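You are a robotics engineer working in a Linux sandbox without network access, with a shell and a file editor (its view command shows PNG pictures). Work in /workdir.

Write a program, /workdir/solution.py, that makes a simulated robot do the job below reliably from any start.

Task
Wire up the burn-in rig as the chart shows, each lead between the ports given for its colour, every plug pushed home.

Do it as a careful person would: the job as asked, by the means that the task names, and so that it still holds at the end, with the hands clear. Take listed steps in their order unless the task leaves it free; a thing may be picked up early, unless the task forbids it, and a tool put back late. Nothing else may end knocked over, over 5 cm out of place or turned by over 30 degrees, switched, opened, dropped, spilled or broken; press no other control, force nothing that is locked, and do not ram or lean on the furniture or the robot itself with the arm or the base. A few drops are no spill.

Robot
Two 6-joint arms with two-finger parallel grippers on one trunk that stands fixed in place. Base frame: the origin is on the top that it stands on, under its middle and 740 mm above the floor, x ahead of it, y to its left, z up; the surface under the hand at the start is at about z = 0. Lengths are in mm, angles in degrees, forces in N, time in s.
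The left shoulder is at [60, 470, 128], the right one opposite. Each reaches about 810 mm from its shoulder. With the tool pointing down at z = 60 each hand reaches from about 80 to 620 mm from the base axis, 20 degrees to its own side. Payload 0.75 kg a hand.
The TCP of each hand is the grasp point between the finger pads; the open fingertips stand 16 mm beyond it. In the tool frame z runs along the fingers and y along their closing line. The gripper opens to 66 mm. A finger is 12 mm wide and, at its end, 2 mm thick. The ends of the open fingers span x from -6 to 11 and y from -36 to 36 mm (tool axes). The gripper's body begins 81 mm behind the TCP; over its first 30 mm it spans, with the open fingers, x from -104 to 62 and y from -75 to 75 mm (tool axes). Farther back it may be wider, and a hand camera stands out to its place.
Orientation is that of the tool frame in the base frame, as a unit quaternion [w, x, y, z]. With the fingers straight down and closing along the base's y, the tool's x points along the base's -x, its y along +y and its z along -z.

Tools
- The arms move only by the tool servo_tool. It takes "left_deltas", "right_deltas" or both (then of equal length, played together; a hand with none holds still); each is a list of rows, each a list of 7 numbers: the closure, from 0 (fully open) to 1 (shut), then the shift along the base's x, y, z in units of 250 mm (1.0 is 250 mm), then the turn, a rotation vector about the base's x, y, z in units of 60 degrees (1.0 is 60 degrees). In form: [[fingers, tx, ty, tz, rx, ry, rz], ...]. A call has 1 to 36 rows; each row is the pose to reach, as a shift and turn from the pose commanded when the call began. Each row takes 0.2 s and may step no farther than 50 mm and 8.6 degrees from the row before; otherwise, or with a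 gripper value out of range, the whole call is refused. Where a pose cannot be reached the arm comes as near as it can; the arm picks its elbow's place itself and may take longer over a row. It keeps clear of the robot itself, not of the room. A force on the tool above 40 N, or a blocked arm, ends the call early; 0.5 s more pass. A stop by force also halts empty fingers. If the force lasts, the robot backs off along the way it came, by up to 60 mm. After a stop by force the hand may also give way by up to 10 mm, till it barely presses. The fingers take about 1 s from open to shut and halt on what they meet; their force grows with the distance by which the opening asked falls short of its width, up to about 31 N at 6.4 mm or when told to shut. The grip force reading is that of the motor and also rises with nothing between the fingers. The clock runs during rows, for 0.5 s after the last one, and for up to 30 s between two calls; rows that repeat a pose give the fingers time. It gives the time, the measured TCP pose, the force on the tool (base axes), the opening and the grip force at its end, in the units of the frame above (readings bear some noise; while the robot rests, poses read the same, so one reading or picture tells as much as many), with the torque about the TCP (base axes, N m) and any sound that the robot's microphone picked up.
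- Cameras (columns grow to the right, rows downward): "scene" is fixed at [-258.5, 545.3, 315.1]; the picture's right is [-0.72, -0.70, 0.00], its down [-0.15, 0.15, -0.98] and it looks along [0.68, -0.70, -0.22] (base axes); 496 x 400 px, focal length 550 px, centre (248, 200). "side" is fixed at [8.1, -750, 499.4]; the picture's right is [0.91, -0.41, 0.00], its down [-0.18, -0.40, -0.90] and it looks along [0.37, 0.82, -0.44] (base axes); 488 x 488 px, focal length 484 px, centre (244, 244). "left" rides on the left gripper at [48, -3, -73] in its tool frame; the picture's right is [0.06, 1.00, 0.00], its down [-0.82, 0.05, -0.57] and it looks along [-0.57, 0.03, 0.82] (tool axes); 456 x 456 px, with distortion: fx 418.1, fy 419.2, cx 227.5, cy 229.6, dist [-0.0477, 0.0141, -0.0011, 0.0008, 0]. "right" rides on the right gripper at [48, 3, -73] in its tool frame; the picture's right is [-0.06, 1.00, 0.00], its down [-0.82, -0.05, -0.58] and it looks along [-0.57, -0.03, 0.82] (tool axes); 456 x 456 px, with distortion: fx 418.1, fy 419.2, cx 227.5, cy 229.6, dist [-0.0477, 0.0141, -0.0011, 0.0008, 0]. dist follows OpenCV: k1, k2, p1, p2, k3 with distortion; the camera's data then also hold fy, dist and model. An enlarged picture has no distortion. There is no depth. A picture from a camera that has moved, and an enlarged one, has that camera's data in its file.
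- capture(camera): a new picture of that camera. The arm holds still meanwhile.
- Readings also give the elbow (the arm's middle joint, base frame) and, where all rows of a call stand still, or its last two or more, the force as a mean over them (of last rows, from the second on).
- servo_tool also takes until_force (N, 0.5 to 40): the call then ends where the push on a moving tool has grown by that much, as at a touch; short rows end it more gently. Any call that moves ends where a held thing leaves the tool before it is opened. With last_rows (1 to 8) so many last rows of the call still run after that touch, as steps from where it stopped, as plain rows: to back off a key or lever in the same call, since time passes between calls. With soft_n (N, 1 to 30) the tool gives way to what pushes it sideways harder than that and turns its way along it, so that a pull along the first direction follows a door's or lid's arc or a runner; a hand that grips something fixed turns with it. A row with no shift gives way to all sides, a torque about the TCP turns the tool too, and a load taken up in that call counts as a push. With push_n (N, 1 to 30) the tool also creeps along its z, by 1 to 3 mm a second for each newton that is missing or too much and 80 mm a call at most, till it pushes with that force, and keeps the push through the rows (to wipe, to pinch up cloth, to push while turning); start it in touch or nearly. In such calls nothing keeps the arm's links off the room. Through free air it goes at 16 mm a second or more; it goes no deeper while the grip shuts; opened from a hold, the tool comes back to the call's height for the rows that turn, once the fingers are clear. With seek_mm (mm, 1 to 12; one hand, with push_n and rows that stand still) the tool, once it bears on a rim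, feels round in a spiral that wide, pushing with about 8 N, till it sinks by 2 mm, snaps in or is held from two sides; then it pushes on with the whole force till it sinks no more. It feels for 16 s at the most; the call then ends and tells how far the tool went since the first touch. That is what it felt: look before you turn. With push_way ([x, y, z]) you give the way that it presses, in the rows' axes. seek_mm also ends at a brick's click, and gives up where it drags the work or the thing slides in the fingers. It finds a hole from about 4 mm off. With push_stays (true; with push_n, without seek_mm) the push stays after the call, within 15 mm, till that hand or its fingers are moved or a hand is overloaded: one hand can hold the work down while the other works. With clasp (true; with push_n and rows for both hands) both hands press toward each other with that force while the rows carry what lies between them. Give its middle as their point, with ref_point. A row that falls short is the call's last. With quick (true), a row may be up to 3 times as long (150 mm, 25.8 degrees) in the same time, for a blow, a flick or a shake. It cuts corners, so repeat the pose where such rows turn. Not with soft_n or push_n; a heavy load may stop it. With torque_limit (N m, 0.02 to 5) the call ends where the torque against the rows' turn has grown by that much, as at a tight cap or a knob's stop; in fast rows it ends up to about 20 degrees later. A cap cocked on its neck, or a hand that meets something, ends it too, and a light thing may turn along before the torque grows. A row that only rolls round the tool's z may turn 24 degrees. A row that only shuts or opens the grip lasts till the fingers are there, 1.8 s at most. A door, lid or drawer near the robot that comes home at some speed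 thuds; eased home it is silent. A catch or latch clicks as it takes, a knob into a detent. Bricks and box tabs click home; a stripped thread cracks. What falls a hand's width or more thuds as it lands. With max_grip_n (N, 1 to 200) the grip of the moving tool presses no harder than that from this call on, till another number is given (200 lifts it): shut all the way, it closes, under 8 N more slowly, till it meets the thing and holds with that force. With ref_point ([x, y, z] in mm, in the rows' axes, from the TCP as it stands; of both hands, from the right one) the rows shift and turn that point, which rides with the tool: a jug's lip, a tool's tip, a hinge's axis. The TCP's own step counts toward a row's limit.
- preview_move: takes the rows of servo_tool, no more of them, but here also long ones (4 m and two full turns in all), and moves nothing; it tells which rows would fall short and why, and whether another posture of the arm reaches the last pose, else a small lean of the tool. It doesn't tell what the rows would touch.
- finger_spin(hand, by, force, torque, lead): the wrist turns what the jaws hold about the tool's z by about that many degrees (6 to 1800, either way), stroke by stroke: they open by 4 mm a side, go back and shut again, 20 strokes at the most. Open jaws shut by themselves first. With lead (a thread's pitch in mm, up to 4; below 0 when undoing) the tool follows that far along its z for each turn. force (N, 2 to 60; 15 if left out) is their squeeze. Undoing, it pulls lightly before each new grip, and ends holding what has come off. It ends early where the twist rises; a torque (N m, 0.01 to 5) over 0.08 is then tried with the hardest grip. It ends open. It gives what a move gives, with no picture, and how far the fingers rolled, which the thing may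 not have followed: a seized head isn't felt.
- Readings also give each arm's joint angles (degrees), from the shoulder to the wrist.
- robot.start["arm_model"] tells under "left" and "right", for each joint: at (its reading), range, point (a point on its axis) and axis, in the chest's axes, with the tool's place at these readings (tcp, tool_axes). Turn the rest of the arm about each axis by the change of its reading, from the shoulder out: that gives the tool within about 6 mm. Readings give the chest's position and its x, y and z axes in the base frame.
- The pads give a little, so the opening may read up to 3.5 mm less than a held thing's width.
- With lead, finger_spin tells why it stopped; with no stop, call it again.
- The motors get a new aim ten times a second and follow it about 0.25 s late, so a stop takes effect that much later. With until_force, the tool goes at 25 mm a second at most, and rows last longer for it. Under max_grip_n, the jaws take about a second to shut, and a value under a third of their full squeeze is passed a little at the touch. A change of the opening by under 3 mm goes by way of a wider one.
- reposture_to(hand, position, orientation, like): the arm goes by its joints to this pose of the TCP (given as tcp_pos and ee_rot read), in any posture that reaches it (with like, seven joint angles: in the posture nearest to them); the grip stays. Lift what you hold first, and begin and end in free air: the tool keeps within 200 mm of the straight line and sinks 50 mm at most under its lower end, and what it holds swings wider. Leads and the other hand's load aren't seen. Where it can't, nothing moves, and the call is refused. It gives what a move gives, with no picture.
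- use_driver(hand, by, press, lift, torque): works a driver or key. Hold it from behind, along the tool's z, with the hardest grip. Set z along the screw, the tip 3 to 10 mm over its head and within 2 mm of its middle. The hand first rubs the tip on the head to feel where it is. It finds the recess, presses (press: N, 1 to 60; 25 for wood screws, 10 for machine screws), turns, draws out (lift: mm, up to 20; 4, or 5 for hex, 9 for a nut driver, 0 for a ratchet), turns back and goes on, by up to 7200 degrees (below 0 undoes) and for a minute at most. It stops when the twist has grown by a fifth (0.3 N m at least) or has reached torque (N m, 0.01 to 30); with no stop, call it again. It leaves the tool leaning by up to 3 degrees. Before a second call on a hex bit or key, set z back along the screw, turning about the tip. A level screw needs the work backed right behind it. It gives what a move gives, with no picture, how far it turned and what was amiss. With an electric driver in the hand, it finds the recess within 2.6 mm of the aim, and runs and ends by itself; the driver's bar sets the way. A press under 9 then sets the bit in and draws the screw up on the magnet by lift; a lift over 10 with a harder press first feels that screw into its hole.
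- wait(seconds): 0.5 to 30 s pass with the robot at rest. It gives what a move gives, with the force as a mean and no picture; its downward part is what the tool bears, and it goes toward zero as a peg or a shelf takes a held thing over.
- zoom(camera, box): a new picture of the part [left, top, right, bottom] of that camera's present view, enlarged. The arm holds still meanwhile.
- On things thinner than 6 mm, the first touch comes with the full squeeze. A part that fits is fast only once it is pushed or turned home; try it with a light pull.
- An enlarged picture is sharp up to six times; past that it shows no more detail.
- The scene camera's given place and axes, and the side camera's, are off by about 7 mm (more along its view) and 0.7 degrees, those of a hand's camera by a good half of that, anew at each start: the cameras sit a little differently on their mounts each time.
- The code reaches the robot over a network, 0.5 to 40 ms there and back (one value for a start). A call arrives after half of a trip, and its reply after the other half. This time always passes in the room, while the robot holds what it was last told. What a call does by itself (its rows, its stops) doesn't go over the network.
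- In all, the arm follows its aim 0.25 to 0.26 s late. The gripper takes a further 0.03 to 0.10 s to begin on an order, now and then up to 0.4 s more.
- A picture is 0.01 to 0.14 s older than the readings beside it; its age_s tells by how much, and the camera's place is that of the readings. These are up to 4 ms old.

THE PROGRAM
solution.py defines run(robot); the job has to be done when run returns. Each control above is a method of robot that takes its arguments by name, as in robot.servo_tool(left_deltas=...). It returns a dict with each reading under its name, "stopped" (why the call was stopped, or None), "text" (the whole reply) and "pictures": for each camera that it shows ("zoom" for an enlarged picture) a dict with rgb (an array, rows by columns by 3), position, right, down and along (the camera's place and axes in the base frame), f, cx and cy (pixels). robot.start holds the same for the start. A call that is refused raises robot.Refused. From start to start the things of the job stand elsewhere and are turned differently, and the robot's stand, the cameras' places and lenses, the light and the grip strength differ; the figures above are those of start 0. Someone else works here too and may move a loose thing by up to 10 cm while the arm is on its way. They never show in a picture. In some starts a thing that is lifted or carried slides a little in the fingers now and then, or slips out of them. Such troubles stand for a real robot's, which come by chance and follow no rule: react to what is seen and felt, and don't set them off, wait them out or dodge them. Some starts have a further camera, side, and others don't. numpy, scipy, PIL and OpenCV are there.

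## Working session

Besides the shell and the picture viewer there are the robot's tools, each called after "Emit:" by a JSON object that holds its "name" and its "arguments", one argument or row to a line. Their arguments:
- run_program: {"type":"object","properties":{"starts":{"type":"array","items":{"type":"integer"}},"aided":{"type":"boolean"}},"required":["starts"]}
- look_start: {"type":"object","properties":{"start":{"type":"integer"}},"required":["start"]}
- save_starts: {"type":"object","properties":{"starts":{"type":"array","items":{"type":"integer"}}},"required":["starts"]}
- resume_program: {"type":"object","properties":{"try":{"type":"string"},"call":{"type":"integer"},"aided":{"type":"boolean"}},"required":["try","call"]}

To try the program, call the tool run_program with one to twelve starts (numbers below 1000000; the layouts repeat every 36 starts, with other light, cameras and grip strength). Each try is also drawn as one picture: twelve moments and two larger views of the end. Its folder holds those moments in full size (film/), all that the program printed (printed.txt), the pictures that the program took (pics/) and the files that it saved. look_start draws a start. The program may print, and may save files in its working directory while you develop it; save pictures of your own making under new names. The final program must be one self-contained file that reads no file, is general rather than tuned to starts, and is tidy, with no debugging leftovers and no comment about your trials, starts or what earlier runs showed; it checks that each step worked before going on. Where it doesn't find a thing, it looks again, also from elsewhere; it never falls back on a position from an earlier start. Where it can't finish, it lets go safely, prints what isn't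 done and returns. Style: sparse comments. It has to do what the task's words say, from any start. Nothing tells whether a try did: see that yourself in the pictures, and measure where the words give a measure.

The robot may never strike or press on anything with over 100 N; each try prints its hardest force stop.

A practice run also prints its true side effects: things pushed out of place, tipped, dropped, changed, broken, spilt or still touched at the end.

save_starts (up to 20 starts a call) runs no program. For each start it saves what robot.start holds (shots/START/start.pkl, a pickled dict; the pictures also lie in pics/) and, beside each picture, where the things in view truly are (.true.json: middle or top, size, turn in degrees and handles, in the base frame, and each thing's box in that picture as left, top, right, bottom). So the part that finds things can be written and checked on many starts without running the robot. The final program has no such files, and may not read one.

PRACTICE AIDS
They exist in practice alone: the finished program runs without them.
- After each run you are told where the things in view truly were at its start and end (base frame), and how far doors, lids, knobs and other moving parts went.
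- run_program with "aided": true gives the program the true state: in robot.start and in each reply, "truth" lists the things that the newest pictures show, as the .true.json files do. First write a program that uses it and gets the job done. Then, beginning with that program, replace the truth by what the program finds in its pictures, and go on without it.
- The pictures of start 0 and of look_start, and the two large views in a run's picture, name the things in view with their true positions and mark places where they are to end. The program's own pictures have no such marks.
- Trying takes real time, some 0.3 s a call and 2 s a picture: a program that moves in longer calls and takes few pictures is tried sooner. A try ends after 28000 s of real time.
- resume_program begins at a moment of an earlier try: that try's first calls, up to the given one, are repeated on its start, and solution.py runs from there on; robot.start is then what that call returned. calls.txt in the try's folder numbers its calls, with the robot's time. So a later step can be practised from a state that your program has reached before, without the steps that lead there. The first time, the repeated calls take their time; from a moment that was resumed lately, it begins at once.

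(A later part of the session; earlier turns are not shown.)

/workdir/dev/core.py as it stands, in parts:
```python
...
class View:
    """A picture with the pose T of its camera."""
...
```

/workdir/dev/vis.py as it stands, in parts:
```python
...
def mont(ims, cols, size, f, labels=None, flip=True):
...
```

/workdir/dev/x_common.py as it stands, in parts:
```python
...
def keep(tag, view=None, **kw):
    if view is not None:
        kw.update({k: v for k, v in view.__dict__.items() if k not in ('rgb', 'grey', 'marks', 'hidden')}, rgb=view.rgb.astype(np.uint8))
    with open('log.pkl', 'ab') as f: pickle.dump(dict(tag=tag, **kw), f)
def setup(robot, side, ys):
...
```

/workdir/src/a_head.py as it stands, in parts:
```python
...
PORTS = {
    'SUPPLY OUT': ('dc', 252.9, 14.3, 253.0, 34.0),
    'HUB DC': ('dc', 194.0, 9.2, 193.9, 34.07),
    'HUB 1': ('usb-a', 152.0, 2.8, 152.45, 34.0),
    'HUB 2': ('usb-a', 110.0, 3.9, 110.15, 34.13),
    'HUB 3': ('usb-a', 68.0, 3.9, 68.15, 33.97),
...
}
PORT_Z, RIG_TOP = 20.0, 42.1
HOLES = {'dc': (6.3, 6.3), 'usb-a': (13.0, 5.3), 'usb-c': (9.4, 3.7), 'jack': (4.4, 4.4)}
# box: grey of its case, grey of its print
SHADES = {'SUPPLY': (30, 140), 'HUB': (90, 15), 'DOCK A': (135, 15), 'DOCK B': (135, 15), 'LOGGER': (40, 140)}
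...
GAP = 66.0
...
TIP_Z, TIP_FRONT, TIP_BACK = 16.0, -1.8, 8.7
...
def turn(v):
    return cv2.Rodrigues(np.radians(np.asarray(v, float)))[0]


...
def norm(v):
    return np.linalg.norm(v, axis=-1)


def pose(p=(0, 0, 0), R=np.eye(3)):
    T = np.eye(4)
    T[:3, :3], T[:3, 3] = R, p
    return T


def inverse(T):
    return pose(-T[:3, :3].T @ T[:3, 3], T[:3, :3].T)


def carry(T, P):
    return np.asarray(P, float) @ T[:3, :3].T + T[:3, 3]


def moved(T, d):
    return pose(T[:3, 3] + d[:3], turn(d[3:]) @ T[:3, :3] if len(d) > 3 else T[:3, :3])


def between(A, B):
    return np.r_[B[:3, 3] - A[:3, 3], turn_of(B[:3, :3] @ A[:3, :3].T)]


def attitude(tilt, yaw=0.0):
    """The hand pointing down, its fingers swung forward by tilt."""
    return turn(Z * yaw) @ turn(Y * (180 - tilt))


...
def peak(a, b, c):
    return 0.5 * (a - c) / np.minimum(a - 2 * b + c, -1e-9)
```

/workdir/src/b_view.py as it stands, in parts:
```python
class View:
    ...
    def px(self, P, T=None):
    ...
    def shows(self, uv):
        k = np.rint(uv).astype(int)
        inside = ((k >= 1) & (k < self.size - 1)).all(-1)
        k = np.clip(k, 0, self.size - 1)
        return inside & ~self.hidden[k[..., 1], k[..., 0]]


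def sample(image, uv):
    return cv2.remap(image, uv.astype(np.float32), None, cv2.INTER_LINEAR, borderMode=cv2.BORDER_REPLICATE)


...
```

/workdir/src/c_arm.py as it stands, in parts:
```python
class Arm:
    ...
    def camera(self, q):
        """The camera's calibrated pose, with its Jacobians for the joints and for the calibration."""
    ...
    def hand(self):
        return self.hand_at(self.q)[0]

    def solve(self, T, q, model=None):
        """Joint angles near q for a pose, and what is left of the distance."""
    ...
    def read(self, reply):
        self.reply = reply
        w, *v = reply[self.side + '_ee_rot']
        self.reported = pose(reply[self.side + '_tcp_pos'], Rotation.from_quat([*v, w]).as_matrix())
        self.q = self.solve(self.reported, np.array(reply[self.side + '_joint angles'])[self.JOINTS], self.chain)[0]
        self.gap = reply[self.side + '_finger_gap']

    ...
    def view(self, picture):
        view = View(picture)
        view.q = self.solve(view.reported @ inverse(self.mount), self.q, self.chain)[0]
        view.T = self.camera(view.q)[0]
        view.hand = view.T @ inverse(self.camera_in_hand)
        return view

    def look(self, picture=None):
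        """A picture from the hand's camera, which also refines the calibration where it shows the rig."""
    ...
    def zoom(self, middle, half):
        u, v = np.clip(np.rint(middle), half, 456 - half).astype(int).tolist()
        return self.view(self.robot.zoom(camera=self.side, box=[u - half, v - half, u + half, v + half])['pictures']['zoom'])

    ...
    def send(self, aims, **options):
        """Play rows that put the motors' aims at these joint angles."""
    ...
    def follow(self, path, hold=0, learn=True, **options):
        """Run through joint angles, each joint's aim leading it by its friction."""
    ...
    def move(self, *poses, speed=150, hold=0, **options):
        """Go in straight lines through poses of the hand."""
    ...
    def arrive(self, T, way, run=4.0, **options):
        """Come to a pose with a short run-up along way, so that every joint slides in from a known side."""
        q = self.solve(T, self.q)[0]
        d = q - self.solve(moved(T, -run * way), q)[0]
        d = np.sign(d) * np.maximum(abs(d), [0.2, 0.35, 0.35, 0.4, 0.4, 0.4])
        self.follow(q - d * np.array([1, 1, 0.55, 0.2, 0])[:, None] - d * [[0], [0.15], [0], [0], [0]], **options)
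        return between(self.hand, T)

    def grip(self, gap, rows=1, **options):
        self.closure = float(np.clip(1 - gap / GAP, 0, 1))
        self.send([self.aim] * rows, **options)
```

```bash
cd /workdir && cat src/c_arm.py dev/x_common.py dev/x1.py dev/mk.sh dev/vis.py dev/m.py
```

```text
class Arm:
    """One arm: its kinematics, its calibration against the rig, and moves that allow for joint friction."""

    JOINTS = [0, 1, 3, 4, 5, 6]
    # spread of the unknowns: base pose, camera mount, joint zeros, joint gains
    SPREAD = np.r_[300, 300, 6, 0.5, 0.5, 15, 3, 3, 3, 0.4, 0.4, 0.4, 1, 0.7, 0.7, 2, 2, 2, [0.005] * 6]
    FRICTION = np.array([0.2, 1.0, 0.45, 0.22, 0.28, 0.25])

    def __init__(self, robot, side):
        self.robot, self.side, self.sign = robot, side, 1 if side == 'left' else -1
        start = robot.start
        model = start['arm_model'][side]
        chest = pose(start['chest position'], np.array(start['chest axes']).T)
        self.home = np.array(model['at'])[self.JOINTS]
        self.limits = np.array(model['range'])[self.JOINTS]
        self.points = carry(chest, model['point'])[self.JOINTS]
        axes = np.array(model['axis'])[self.JOINTS] @ chest[:3, :3].T
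        self.axes = axes / norm(axes)[:, None]
        self.tool = pose(carry(chest, model['tcp']),
                         Rotation.from_matrix(chest[:3, :3] @ np.array(model['tool_axes']).T).as_matrix())
        self.closure = 0.0
        self.read(start)
        self.aim = self.q.copy()
        # how far a joint's aim runs ahead of it: a steady part and the friction, with their covariance
        self.lag = np.c_[np.zeros(6), self.FRICTION]
        self.lag_spread = np.array([np.diag([0.3, 0.2 * f]) ** 2 for f in self.FRICTION])
        self.mount = inverse(self.reported) @ View(start['pictures'][side]).reported
        self.camera_in_hand = self.mount
        self.fixes, self.x = [], np.zeros(len(self.SPREAD))

    def chain(self, q):
        """The TCP's pose in the base frame and its Jacobian."""
        T, axes, points = np.eye(4), [], []
        for axis, point, angle in zip(self.axes, self.points, q - self.home):
            axes.append(T[:3, :3] @ axis)
            points.append(carry(T, point))
            R = turn(axis * angle)
            T = T @ pose(point - R @ point, R)
        T = T @ self.tool
        return T, np.r_[np.radians(np.cross(axes, T[:3, 3] - points)).T, np.transpose(axes)]

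    def camera(self, q):
        """The camera's calibrated pose, with its Jacobians for the joints and for the calibration."""
        x, q0 = self.x, q - self.home
        T, J = self.chain(q + x[12:18] + x[18:] * q0)
        B = turn(x[3:6])
        T = pose(x[:3], B) @ T
        C = T @ moved(self.mount, x[6:12])
        spin = B @ J[3:]
        J = np.r_[B @ J[:3] + np.radians(np.cross(spin.T, C[:3, 3] - T[:3, 3])).T, spin]
        base = np.eye(6)
        base[:3, 3:] = np.radians(np.cross(np.eye(3), C[:3, 3] - x[:3])).T
        return C, J, np.c_[base, np.kron(np.eye(2), T[:3, :3]), J, J * q0]

    def hand_at(self, q):
        C, J, _ = self.camera(q)
        H = C @ inverse(self.camera_in_hand)
        return H, np.r_[J[:3] + np.radians(np.cross(J[3:].T, H[:3, 3] - C[:3, 3])).T, J[3:]]

    @property
    def hand(self):
        return self.hand_at(self.q)[0]

    def solve(self, T, q, model=None):
        """Joint angles near q for a pose, and what is left of the distance."""
        q, weight = np.array(q, float), np.array([1, 1, 1, 4, 4, 4.0])
        for _ in range(30):
            now, J = (model or self.hand_at)(q)
            miss, J = between(now, T) * weight, J * weight[:, None]
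            if norm(miss) < 0.005:
                break
            step = np.linalg.solve(J.T @ J + 1e-3 * np.eye(6), J.T @ miss)
            q += step * min(1, 20 / abs(step).max())
        return q, norm(miss)

    def reaches(self, T, elbow=36):
        q, miss = self.solve(T, [50, 15, 95, -15, 65, 60])
        return (miss < 0.1 and elbow < q[2] < 165 and q[4] > 12
                and (q > self.limits[:, 0] + 3).all() and (q < self.limits[:, 1] - 3).all())

    def read(self, reply):
        self.reply = reply
        w, *v = reply[self.side + '_ee_rot']
        self.reported = pose(reply[self.side + '_tcp_pos'], Rotation.from_quat([*v, w]).as_matrix())
        self.q = self.solve(self.reported, np.array(reply[self.side + '_joint angles'])[self.JOINTS], self.chain)[0]
        self.gap = reply[self.side + '_finger_gap']

    @property
    def force(self):
        return turn(self.x[3:6]) @ self.reply.get(self.side + '_mean force', self.reply[self.side + '_ft_force'])

    def calibrate(self, view, information):
        spread = np.linalg.inv(information) + np.diag([0.2, 0.2, 0.2, 0.05, 0.05, 0.05]) ** 2
        if not self.fixes:
            base = view.T @ inverse(view.reported)
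            self.x[:6] = between(np.eye(4), base)
        self.fixes.append((view.q, view.T, np.linalg.cholesky(np.linalg.inv(spread)).T))
        for _ in range(4 if len(self.fixes) < 6 else 1):
            H, g = np.diag(self.SPREAD ** -2), -self.x / self.SPREAD ** 2
            for q, T, W in self.fixes[-80:]:
                C, _, G = self.camera(q)
                A, r = W @ G, W @ between(C, T)
                weight = 1 / (1 + r @ r / 60) if len(self.fixes) > 8 else 1
                H, g = H + weight * A.T @ A, g + weight * A.T @ r
            self.x = self.x + np.linalg.solve(H, g)

    def view(self, picture):
        view = View(picture)
        view.q = self.solve(view.reported @ inverse(self.mount), self.q, self.chain)[0]
        view.T = self.camera(view.q)[0]
        view.hand = view.T @ inverse(self.camera_in_hand)
        return view

    def look(self, picture=None):
        """A picture from the hand's camera, which also refines the calibration where it shows the rig."""
        view = self.view(picture or self.robot.capture(camera=self.side)['pictures'][self.side])
        if self.fixes:
            view.marks, information = locate(view, (30, 5, 3) if len(self.fixes) < 5 else (6, 3))
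        else:
            view.marks, information = search_rig(view)
        if len(view.marks) >= 5:
            self.calibrate(view, information)
        view.T = self.camera(view.q)[0]
        view.hand = view.T @ inverse(self.camera_in_hand)
        return view

    def zoom(self, middle, half):
        u, v = np.clip(np.rint(middle), half, 456 - half).astype(int).tolist()
        return self.view(self.robot.zoom(camera=self.side, box=[u - half, v - half, u + half, v + half])['pictures']['zoom'])

    def find_fingers(self, views):
        """Place the camera on the hand by the open fingertips in its pictures."""
        pixels = finger_corners(views)
        tips = np.array([[x, y, TIP_Z] for y in (-GAP / 2, GAP / 2) for x in (TIP_FRONT, TIP_BACK)])
        guess = moved(self.mount, np.r_[0, 0, 0, self.x[9:12]])
        fit = least_squares(lambda d: np.r_[(views[0].px(tips, moved(guess, d)) - pixels).ravel() / 0.5,
                                            d / [5, 5, 5, 0.3, 0.3, 0.3]], np.zeros(6))
        if abs(fit.fun).max() > 4:
            return False
        self.camera_in_hand = moved(guess, fit.x)
        return True

    def send(self, aims, **options):
        """Play rows that put the motors' aims at these joint angles."""
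        origin = self.chain(self.aim)[0]
        rows = [[float(self.closure), *(between(origin, self.chain(a)[0]) / [250, 250, 250, 60, 60, 60]).tolist()]
                for a in aims]
        self.read(self.robot.servo_tool(**{self.side + '_deltas': rows}, **options))
        self.aim = np.array(aims[-1])
        if self.reply['stopped'] or 'push_n' in options:
            self.aim = self.q + self.lag[:, 0]
            self.lag_spread[:, 0, 0] += 1.0

    def follow(self, path, hold=0, learn=True, **options):
        """Run through joint angles, each joint's aim leading it by its friction."""
        start = self.q
        way = np.tanh(np.diff([start, *path], axis=0) / 0.03)
        aims = list(path + self.lag[:, 0] + way * self.lag[:, 1])
        self.send(aims + aims[-1:] * hold, **options)
        if self.reply['stopped'] or not learn:
            return
        drift = 0.02 + 0.004 * abs(self.q - start).max()
        for j in range(6):
            P, h = self.lag_spread[j], np.array([1, way[-1, j]])
            P += np.diag([drift, drift * self.FRICTION[j] / 2]) ** 2
            if abs(h[1]) > 0.9:
                gain = P @ h / (h @ P @ h + 0.13 ** 2)
                self.lag[j] += gain * (path[-1][j] - self.q[j])
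                P -= np.outer(gain, h @ P)

    def line(self, A, B, q, speed):
        d = between(A, B)
        n = int(np.ceil(max(norm(d[:3]) / (0.2 * speed), norm(d[3:]) / 6, 0.5)))
        path = []
        for k in range(1, n + 1):
            q, miss = self.solve(moved(A, d * k / n), q)
            if miss > 0.5:
                raise Trouble('out of reach')
            path.append(q)
        return path

    def move(self, *poses, speed=150, hold=0, **options):
        """Go in straight lines through poses of the hand."""
        path = [self.q]
        for A, B in zip([self.hand, *poses], poses):
            path += self.line(A, B, path[-1], speed)
        for k in range(1, len(path), 30):
            self.follow(np.array(path[k:k + 30]), hold=hold if k + 30 >= len(path) else 0, **options)
            if self.reply['stopped']:
                return

    def arrive(self, T, way, run=4.0, **options):
        """Come to a pose with a short run-up along way, so that every joint slides in from a known side."""
        q = self.solve(T, self.q)[0]
        d = q - self.solve(moved(T, -run * way), q)[0]
        d = np.sign(d) * np.maximum(abs(d), [0.2, 0.35, 0.35, 0.4, 0.4, 0.4])
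        self.follow(q - d * np.array([1, 1, 0.55, 0.2, 0])[:, None] - d * [[0], [0.15], [0], [0], [0]], **options)
        return between(self.hand, T)

    def grip(self, gap, rows=1, **options):
        self.closure = float(np.clip(1 - gap / GAP, 0, 1))
        self.send([self.aim] * rows, **options)


import pickle, time
np.set_printoptions(linewidth=200, suppress=True, precision=2)
LOG = []
def keep(tag, view=None, **kw):
    if view is not None:
        kw.update({k: v for k, v in view.__dict__.items() if k not in ('rgb', 'grey', 'marks', 'hidden')}, rgb=view.rgb.astype(np.uint8))
    with open('log.pkl', 'ab') as f: pickle.dump(dict(tag=tag, **kw), f)
def setup(robot, side, ys):
    A = Arm(robot, side)
    views = [A.look(robot.start['pictures'][side])]
    for k, y in enumerate(ys):
        T = pose([-120 - 20 * (k % 2), y, 150 - 50 * (k % 2)], attitude(8 + 20 * (k % 2), 10 * (k % 3 - 1)))
        A.move(T, hold=1); e = between(A.hand, T)
        views.append(A.look()); print(side, 'miss', e, 'marks', len(views[-1].marks))
    print('fingers', A.find_fingers(views), between(A.mount, A.camera_in_hand), A.x[:18])
    return A
def run(robot):
    for side, ys, plugs in (('left', (230, 170, 120, 200), ((-85, 209, 14, 'dc'), (-75, 307, -35, 'a'), (-101, 269, -35, 'c'), (-87, 90, 23, 'j'))),
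                            ('right', (-200, -130, -50, -120), ((-124, -46, 26, 'ra'), (-106, -181, 16, 'bc'), (-36, -220, 6, 'w')))):
        A = setup(robot, side, ys)
        for x, y, yaw, name in plugs:
            for tilt, dy in ((-20, 0), (25, 0), (30, -A.sign * 65)):
                R = attitude(tilt, yaw + dy)
                T = pose(np.array([x, y, 5.]) - R @ [12, 0, 75], R)
                if not A.reaches(T): print('no reach', name, tilt); continue
                A.move(moved(T, Z * 15), T, hold=1)
                print(name, between(A.hand, T), A.arrive(T, X), A.arrive(T, X), A.lag.T.ravel())
                v = A.look(); keep(name, v)
                keep(name + 'z', A.zoom(v.px([x - 5, y, 5]), 105))
        A.move(pose([-150, 380 * A.sign, 180], attitude(0)))
#!/bin/bash
# usage: mk.sh experiment.py
cd /workdir; cat src/[a-y]_*.py > dev/core.py; cat dev/core.py "$@" > solution.py; python3 -m py_compile solution.py
import numpy as np, cv2
def mont(ims, cols, size, f, labels=None, flip=True):
    T=[]
    for i,im in enumerate(ims):
        if im.ndim==2: im=np.dstack([im]*3)
        im=np.clip(im,0,255).astype(np.uint8)
        if flip: im=im[::-1,::-1]
        im=np.ascontiguousarray(im[:,:,::-1])
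        if size:
            sz=size if isinstance(size,tuple) else (size,size)
            im=cv2.resize(im,sz,interpolation=cv2.INTER_AREA if sz[1]<im.shape[0] else cv2.INTER_CUBIC)
        cv2.putText(im,str(labels[i] if labels is not None else i),(2,12),0,0.45,(0,255,255),1);T.append(im)
    while len(T)%cols: T.append(T[0]*0)
    cv2.imwrite('/workdir/v/'+f+'.png',np.vstack([np.hstack(T[i:i+cols]) for i in range(0,len(T),cols)]))
import sys,cv2,numpy as np
# montage: m.py out cols size files...
out,cols,size=sys.argv[1],int(sys.argv[2]),int(sys.argv[3])
T=[]
for f in sys.argv[4:]:
    im=cv2.imread(f)
    if '/pics/' in f and not('scene' in f or 'side' in f): im=im[::-1,::-1]
    im=cv2.resize(np.ascontiguousarray(im),(size,size),interpolation=cv2.INTER_AREA if size<im.shape[0] else cv2.INTER_CUBIC)
    cv2.putText(im,f.split('/')[-1][:-4],(2,12),0,0.45,(0,255,255),1);T.append(im)
while len(T)%cols: T.append(T[0]*0)
cv2.imwrite(out,np.vstack([np.hstack(T[i:i+cols]) for i in range(0,len(T),cols)]))
```

```bash
cd /workdir && cat > dev/ld.py <<'E'
import pickle, sys, numpy as np
sys.path.insert(0,'/workdir/dev')
from core import *
from vis import mont
np.set_printoptions(linewidth=200, suppress=True, precision=2)
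def load(run):
    L=[]
    with open(f'/workdir/runs/{run}/log.pkl','rb') as f:
        while True:
            try: L.append(pickle.load(f))
            except EOFError: break
    return L
def asview(e):
    v=View.__new__(View); v.__dict__.update(e); v.rgb=e['rgb'].astype(np.float32)
    v.grey=cv2.GaussianBlur(v.rgb[..., :2].mean(2), (0, 0), 0.6); v.hidden=np.zeros(v.grey.shape,bool)
    return v
E
cat > /tmp/a.py <<'E'
import sys; sys.path.insert(0,'/workdir/dev')
from ld import *
L=load('007_start0')
Zs=[e for e in L if e['tag'].endswith('z')]
print([e['tag'] for e in Zs])
mont([e['rgb'] for e in Zs[:12]],3,456,'z1',[e['tag'] for e in Zs])
mont([e['rgb'] for e in Zs[12:]],3,456,'z2',[e['tag'] for e in Zs[12:]])
E
python3 /tmp/a.py
```

```text
['dcz', 'dcz', 'dcz', 'az', 'az', 'az', 'cz', 'cz', 'cz', 'jz', 'jz', 'raz', 'raz', 'raz', 'bcz', 'bcz', 'bcz', 'wz', 'wz', 'wz']
```

View /workdir/v/z1.png

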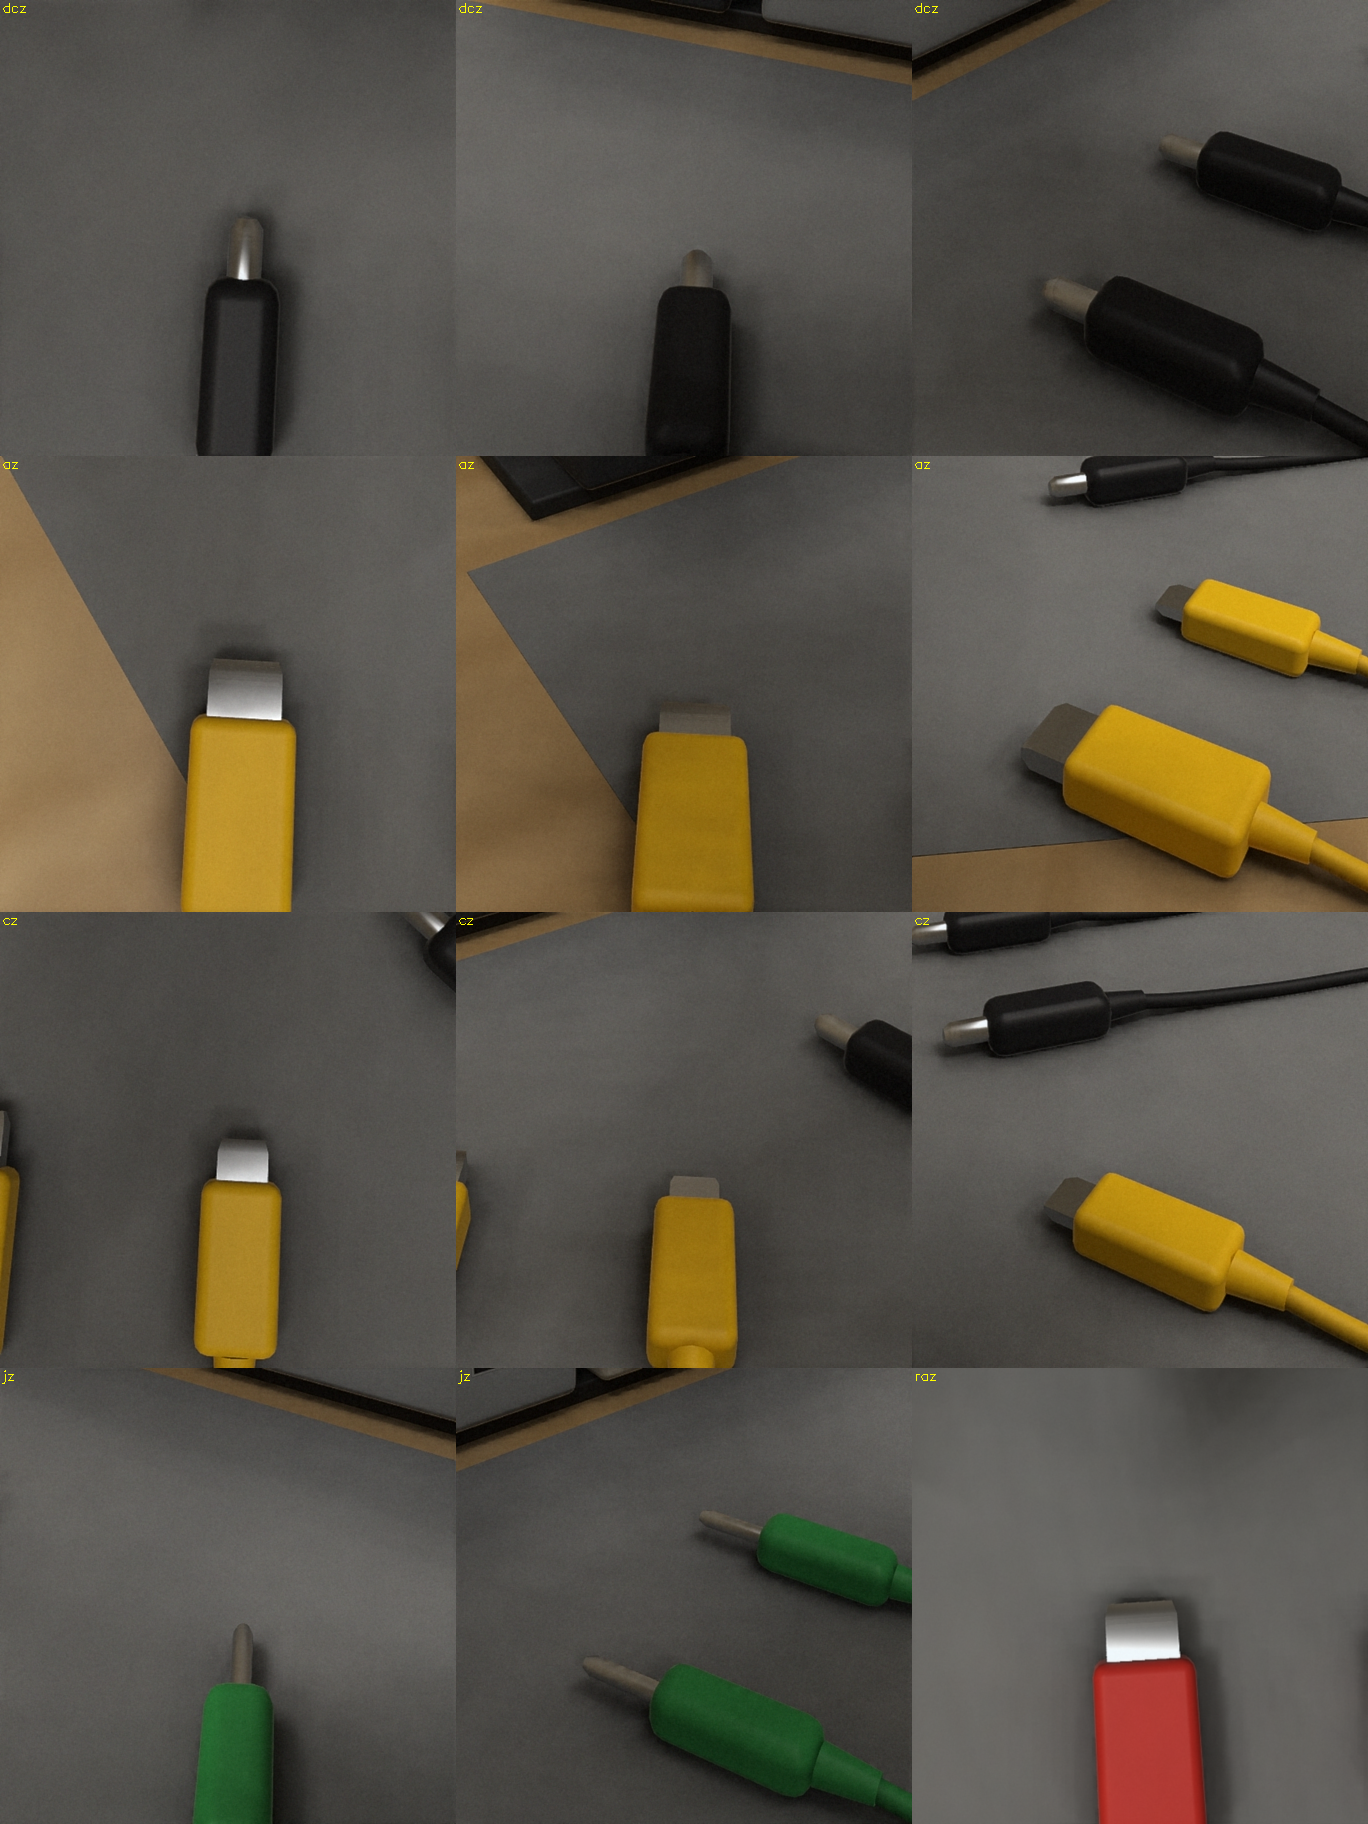

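View /workdir/start0/pics/000_side.png

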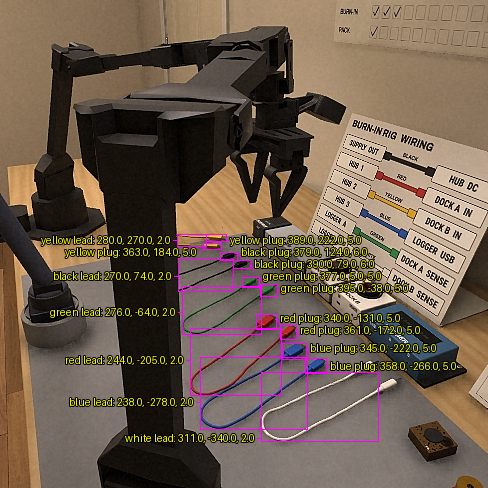

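View /workdir/v/z2.png

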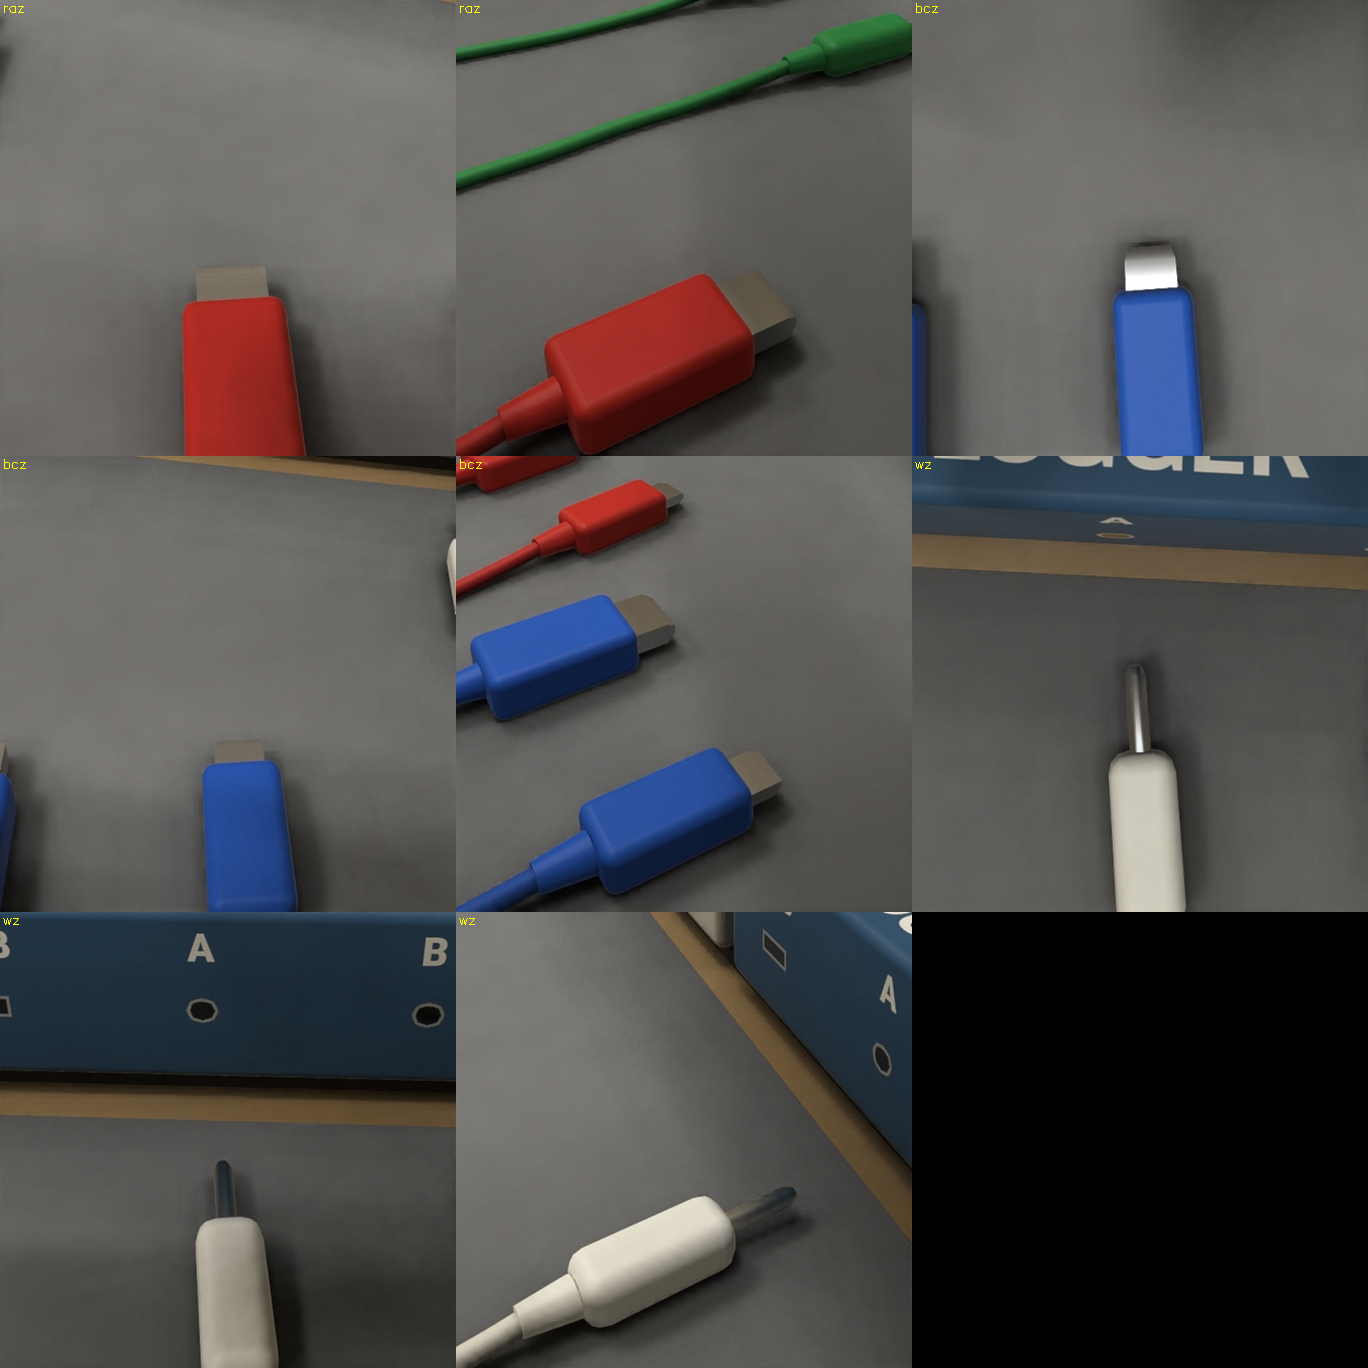

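```bash
cd /workdir && cat > dev/g1.py <<'E'
import sys; sys.path.insert(0,'/workdir/dev')
from ld import *
L=load('007_start0')
def outline(T,dims,view,step=1.0):
    l,w,h,r=dims
    C=np.array([[x,y,z] for x in (-l+r,-r) for y in (-w/2+r,w/2-r) for z in (-h/2+r,h/2-r)])
    S=np.array([[x,y,z] for x in (0,1) for y in (-1,1) for z in (-1,1)])
    eye=carry(inverse(T),view.T[:3,3])
    hull=cv2.convexHull(view.px(carry(T,C)).astype(np.float32),returnPoints=False).ravel()
    a,b=C[hull],C[np.roll(hull,-1)]
    n=np.cross(a-eye,b-eye); n/=norm(n)[:,None]; n*=np.sign(((a-C.mean(0))*n).sum(1))[:,None]
    W=[];N=[]
    for k in range(len(hull)):
        m=max(1,int(norm(b[k]-a[k])/step))
        for t in (np.arange(m)+.5)/m:
            W.append(S[hull[k]]*(1-t)+S[hull[(k+1)%len(hull)]]*t);N.append(n[k])
        for t in (.25,.5,.75):
            v=n[k-1]*(1-t)+n[k]*t;W.append(S[hull[k]]);N.append(v/norm(v))
    return np.array(W,float),np.array(N)
def pts(W,N,dims):
    l,w,h,r=dims
    return np.c_[(-l+r)*(1-W[:,0])-r*W[:,0],W[:,1]*(w/2-r),W[:,2]*(h/2-r)]+r*N
P0=dict(dc=(-85,209,14,(28,12,11,3),10),a=(-75,307,-35,(30,17,10,2),9),c=(-101,269,-35,(25,13,9,2),7),j=(-87,90,23,(27,11,10,3),14),ra=(-124,-46,26,(30,17,10,2),9),bc=(-106,-181,16,(25,13,9,2),7),w=(-44,-221,6,(27,11,10,3),14))
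ims=[];out={}
for name,(x,y,yaw,dims,tip) in P0.items():
    V=[asview(e) for e in L if e['tag']==name+'z']
    R=turn(Z*yaw);T=pose(np.array([x,y,dims[2]/2])+R@X*(dims[0]-tip)/2,R);dims=np.array(dims,float)
    fg=np.median([sample(v.rgb,v.px(carry(T,[[[-10,0,4]]])))[0,0] for v in V],0)
    def like(im):
        if name=='dc': return -np.log(im.mean(-1)+5)
        if name=='w': return np.minimum(im.mean(-1),150)
        d=fg-fg.mean();d/=norm(d)
        return im@d/(im.mean(-1)+60)
    for it,reach in enumerate((40,30,20,12,8,5,4,4)):
        obs=[]
        for v in V:
            W,N=outline(T,dims,v);P=pts(W,N,dims)
            uv=v.px(carry(T,P));n=v.px(carry(T,P+N*.1))-uv;n/=norm(n)[:,None]
            s=np.arange(-reach,reach+.1,.5)
            prof=sample(cv2.GaussianBlur(v.rgb,(0,0),.8),uv[:,None]+s[:,None]*n[:,None])
            g=-np.gradient(like(prof),axis=1) if reach>4 else norm(np.gradient(prof,axis=1))
            k=np.clip(g.argmax(1),1,len(s)-2);i=np.arange(len(k))
            e=s[k]+.5*np.clip(peak(g[i,k-1],g[i,k],g[i,k+1]),-1,1)
            ok=v.shows(uv+n*reach)&v.shows(uv-n*reach)
            obs.append((v,W[ok],N[ok],(uv+e[:,None]*n)[ok],n[ok]))
        def res(d):
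            return np.r_[np.concatenate([((v.px(carry(moved(T,d[:6]),pts(W,N,dims+d[6:10])),moved(v.T,d[10+3*k:13+3*k]))-uv)*n).sum(1) for k,(v,W,N,uv,n) in enumerate(obs)]),d[3:5]*(10 if it<4 else .1),d[6:10]*(100 if it<3 else 0),d[10:]*5]
        f=least_squares(res,np.zeros(10+3*len(V)),loss='soft_l1' if it<4 else 'cauchy',f_scale=max(.4,reach/8))
        T=moved(T,f.x[:6]);dims=dims+f.x[6:10]
    print(name,between(np.eye(4),T),dims,f.x[10:],np.median(abs(f.fun)),'bottom',carry(T,[-dims[0]/2,0,-dims[2]/2])[2])
    for k,v in enumerate(V): v.T=moved(v.T,f.x[10+3*k:13+3*k])
    out[name]=(T,dims,[v.T for v in V])
    for v,W,N,uv,n in obs:
        im=v.rgb.copy()
        for p in v.px(carry(T,pts(W,N,dims))): cv2.circle(im,tuple(np.rint(p).astype(int)),1,(255,0,255),-1)
        for t in (5,10,15,-dims[0]-5,-dims[0]-10,-dims[0]-15): cv2.circle(im,tuple(np.rint(v.px(carry(T,[t,0,0]))).astype(int)),1,(0,255,255),-1)
        ims.append(im)
pickle.dump(out,open('/tmp/g1.pkl','wb'))
mont(ims,5,280,'g1')
E
python3 dev/g1.py
```

```text
dc [-81.22 209.25   1.49   0.79  -0.07  13.54] [26.8  11.59 10.69  3.31] [ 0.19  0.1  -0.03 -0.01 -0.01  0.   -0.04 -0.04  0.02] 0.15210874469287594 bottom -3.892076985831034
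a [-72.27 299.09   0.93   0.3   -0.02 -34.8 ] [29.88 16.99  9.84  2.08] [-0.04  0.04  0.03 -0.01 -0.21  0.    0.2   0.   -0.04] 0.1383240526144972 bottom -3.972661060347769
c [-98.69 261.73   0.62  -0.17  -0.01 -34.77] [25.82 13.03  8.93  2.25] [-0.02  0.41  0.93 -0.02 -0.01  0.03  0.04 -0.02 -0.2 ] 0.13788522357237212 bottom -3.856844661713878
j [-86.66  90.18   0.77  -2.72  -0.72  23.26] [26.29 11.05  9.72  3.52] [-0.06  0.   -0.04  0.06 -0.    0.04] 0.19098466152624077 bottom -4.114239285534441
ra [-115.04  -41.05    1.32    2.92    0.59   26.21] [36.09 17.07 12.83  4.62] [ 0.04 -0.29  0.97 -0.02  0.02 -0.04 -0.76  0.01  0.03] 0.1644232940035845 bottom -5.109852479198838
bc [-102.15 -181.5     0.35    0.53    0.27   16.38] [25.98 12.96  9.15  2.27] [ 0.36  0.01  0.04  0.   -0.27 -0.12 -0.03  0.02  0.02] 0.17452506884398966 bottom -4.184486713441119
w [ -33.45 -219.9     1.32    0.12   -0.11    6.69] [26.88 11.09 10.09  3.63] [ 0.03  0.03  0.02  0.02 -0.14 -0.03 -0.15  0.02  0.  ] 0.11102799969336621 bottom -3.7541997422115436
```

View /workdir/v/g1.png

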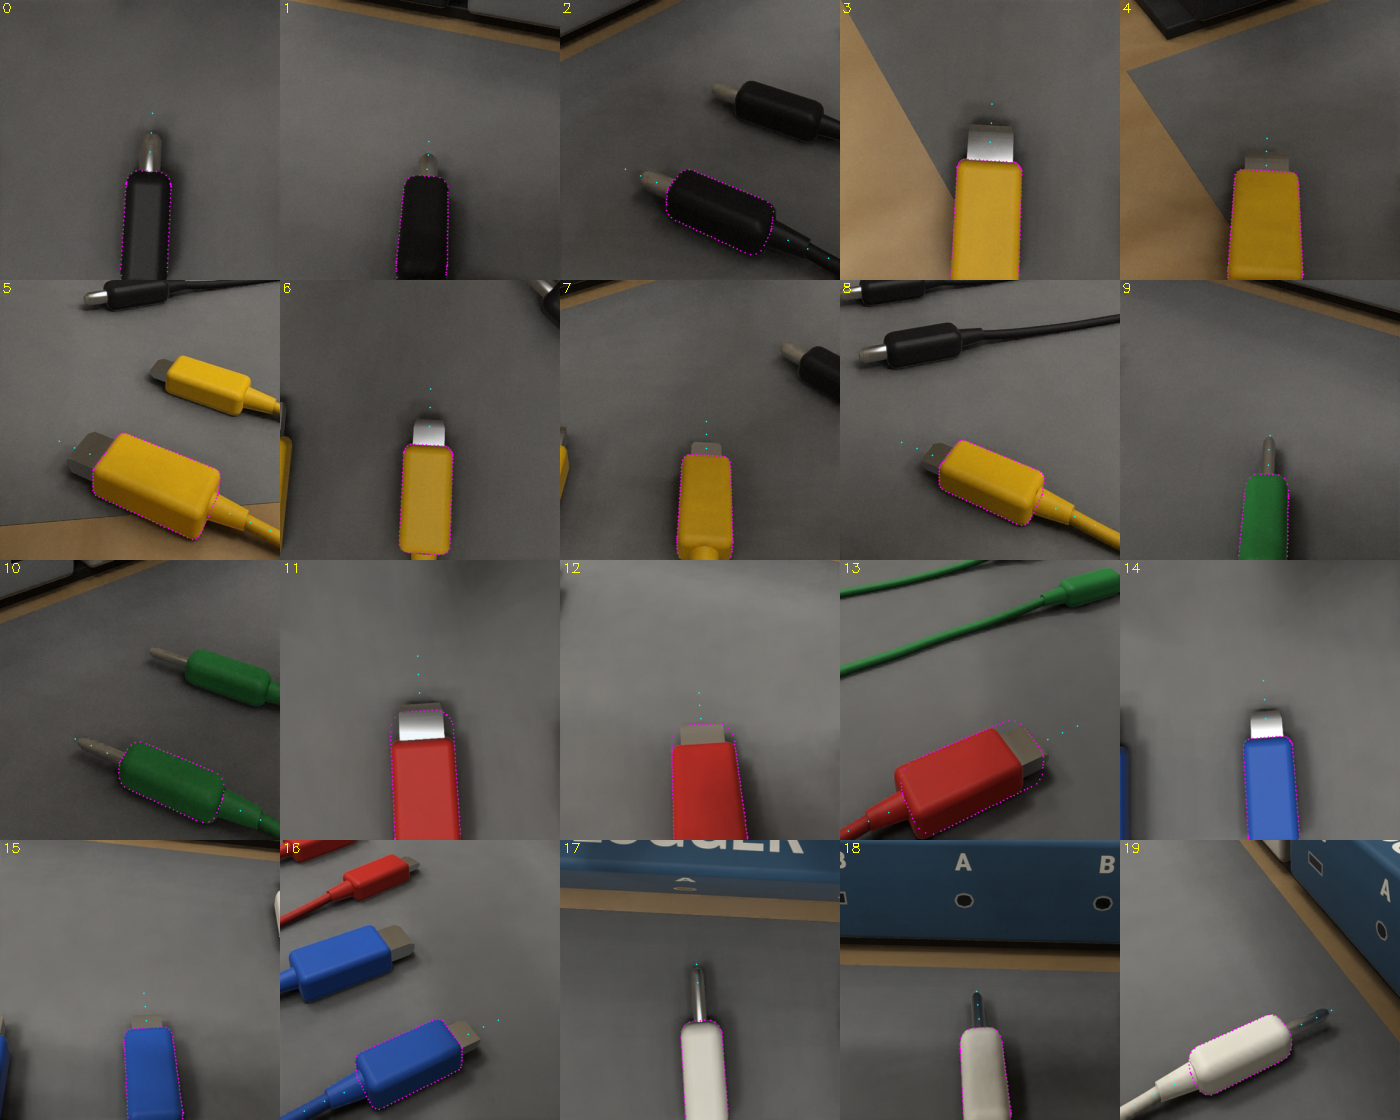

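```bash
cd /workdir && python3 - <<'E'
import re
s=open('src/a_head.py').read()
s=re.sub(r", (3[34]\.\d+)\),\n", lambda m:", %s),\n"%round(float(m.group(1))+4,2), s)
s=s.replace("PORT_Z, RIG_TOP = 20.0, 42.1","PORT_Z, RIG_TOP = 24.0, 46.1")
s=s.replace("# box: grey of its case","""# plug: length, width, height and corner radius of its body, length of its metal tip
PLUGS = {'dc': (28, 12, 11, 3.8, 10), 'usb-a': (30, 17, 10, 2.1, 9), 'usb-c': (26, 13, 9, 2.25, 6.5),
         'jack': (27, 11, 10, 3.5, 14)}
# box: grey of its case""")
open('src/a_head.py','w').write(s)
E
sed -n 20,42p src/a_head.py
cat > dev/x2.py <<'E'
def run(robot):
    A = setup(robot, 'left', (230, 170, 120, 200))
    for kind, x, y, yaw, port in (('dc', -81.2, 209.25, 13.5, 'SUPPLY OUT'), ('usb-a', -72.3, 299.1, -34.8, 'HUB 1')):
        l, w, h, r, tip = PLUGS[kind]
        P = pose([x, y, h / 2], turn(Z * yaw))
        R = attitude(25)
        G = pose(np.array([-l / 2 - 5, 0, -h / 2 + 0.8]) - R @ [TIP_BACK, 0, TIP_Z], R)
        H = P @ G
        A.closure = 1 - (w + 12) / GAP
        A.move(moved(H, Z * 60), moved(H, Z * 30), hold=1)
        print(A.arrive(moved(H, Z * 20), -Z)); keep('above', A.look())
        A.move(moved(H, Z * 6), speed=40); print(between(A.hand, moved(H, Z * 6)))
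        print(A.arrive(H, -Z), A.force); keep('down', A.look())
        A.grip(0); print('grip', A.gap, A.reply['left_grip_force'], between(A.hand, H), A.force); 
        v = A.look(); keep('shut', v); keep('shutz', A.zoom(v.px(carry(P, [-8, 0, 0])), 90))
        P[:3, 3] += P[:3, 1] * ((A.hand[:3, 3] - P[:3, 3]) @ P[:3, 1])
        G = inverse(P) @ A.hand
        print('G', between(np.eye(4), G))
        G = pose(G[:3, 3] * [1, 0, 1], attitude(np.degrees(np.arctan2(G[0, 2], -G[2, 2]))))
        S = pose([0, PORTS[port][1], PORT_Z]) @ G
        A.move(moved(H, Z * 30), moved(S, -X * (tip + 15)), speed=80, hold=1)
        for d in (8, 4, 4):
            print(A.arrive(moved(S, -X * (tip + d)), X))
        v = A.look(); keep('front', v, G=G); keep('frontz', A.zoom(v.px(carry(v.hand @ inverse(G), [-8, 0, 0])), 90), G=G)
        for d in np.arange(-tip - 2, 9, 2.):
            A.follow(np.array([A.solve(moved(S, X * d), A.q)[0]]), hold=2, learn=d < -tip)
            print(d, between(S, A.hand), A.force, A.gap, A.reply['stopped'], [t for t in A.reply['text'].split('\n') if 'sound' in t.lower() or 'click' in t.lower()])
            v = A.view(robot.start['pictures']['left']); v.T = A.camera(A.q)[0]
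            keep('in%d' % d, A.zoom(v.px(carry(A.hand @ inverse(G), [-8, 0, 0])), 90), G=G)
        print(A.reply['text'])
        A.send([A.q + A.lag[:, 0]])
        A.grip(w + 10)
        keep('open', A.look())
        A.move(moved(A.hand, [-10, 0, 40]), speed=80)
        keep('off', A.look())
E
dev/mk.sh dev/x_common.py dev/x2.py
```

```text
# port: kind, y, and the width, y and z of its label
PORTS = {
    'SUPPLY OUT': ('dc', 252.9, 14.3, 253.0, 38.0),
    'HUB DC': ('dc', 194.0, 9.2, 193.9, 38.07),
    'HUB 1': ('usb-a', 152.0, 2.8, 152.45, 38.0),
    'HUB 2': ('usb-a', 110.0, 3.9, 110.15, 38.13),
    'HUB 3': ('usb-a', 68.0, 3.9, 68.15, 37.97),
    'DOCK A IN': ('usb-c', 16.0, 6.9, 15.9, 38.03),
    'DOCK A SENSE': ('jack', -26.1, 22.6, -26.3, 38.04),
    'DOCK B IN': ('usb-c', -76.2, 6.9, -76.3, 38.03),
    'DOCK B SENSE': ('jack', -118.3, 22.6, -118.5, 38.04),
    'LOGGER USB': ('usb-c', -171.4, 14.0, -171.5, 38.1),
    'LOGGER A': ('jack', -213.5, 5.0, -213.55, 37.92),
    'LOGGER B': ('jack', -255.55, 4.2, -255.6, 38.0),
}
PORT_Z, RIG_TOP = 24.0, 46.1
HOLES = {'dc': (6.3, 6.3), 'usb-a': (13.0, 5.3), 'usb-c': (9.4, 3.7), 'jack': (4.4, 4.4)}
# plug: length, width, height and corner radius of its body, length of its metal tip
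PLUGS = {'dc': (28, 12, 11, 3.8, 10), 'usb-a': (30, 17, 10, 2.1, 9), 'usb-c': (26, 13, 9, 2.25, 6.5),
         'jack': (27, 11, 10, 3.5, 14)}
# box: grey of its case, grey of its print
SHADES = {'SUPPLY': (30, 140), 'HUB': (90, 15), 'DOCK A': (135, 15), 'DOCK B': (135, 15), 'LOGGER': (40, 140)}
# lettering on the lids: box, text, x, y, width, height
```

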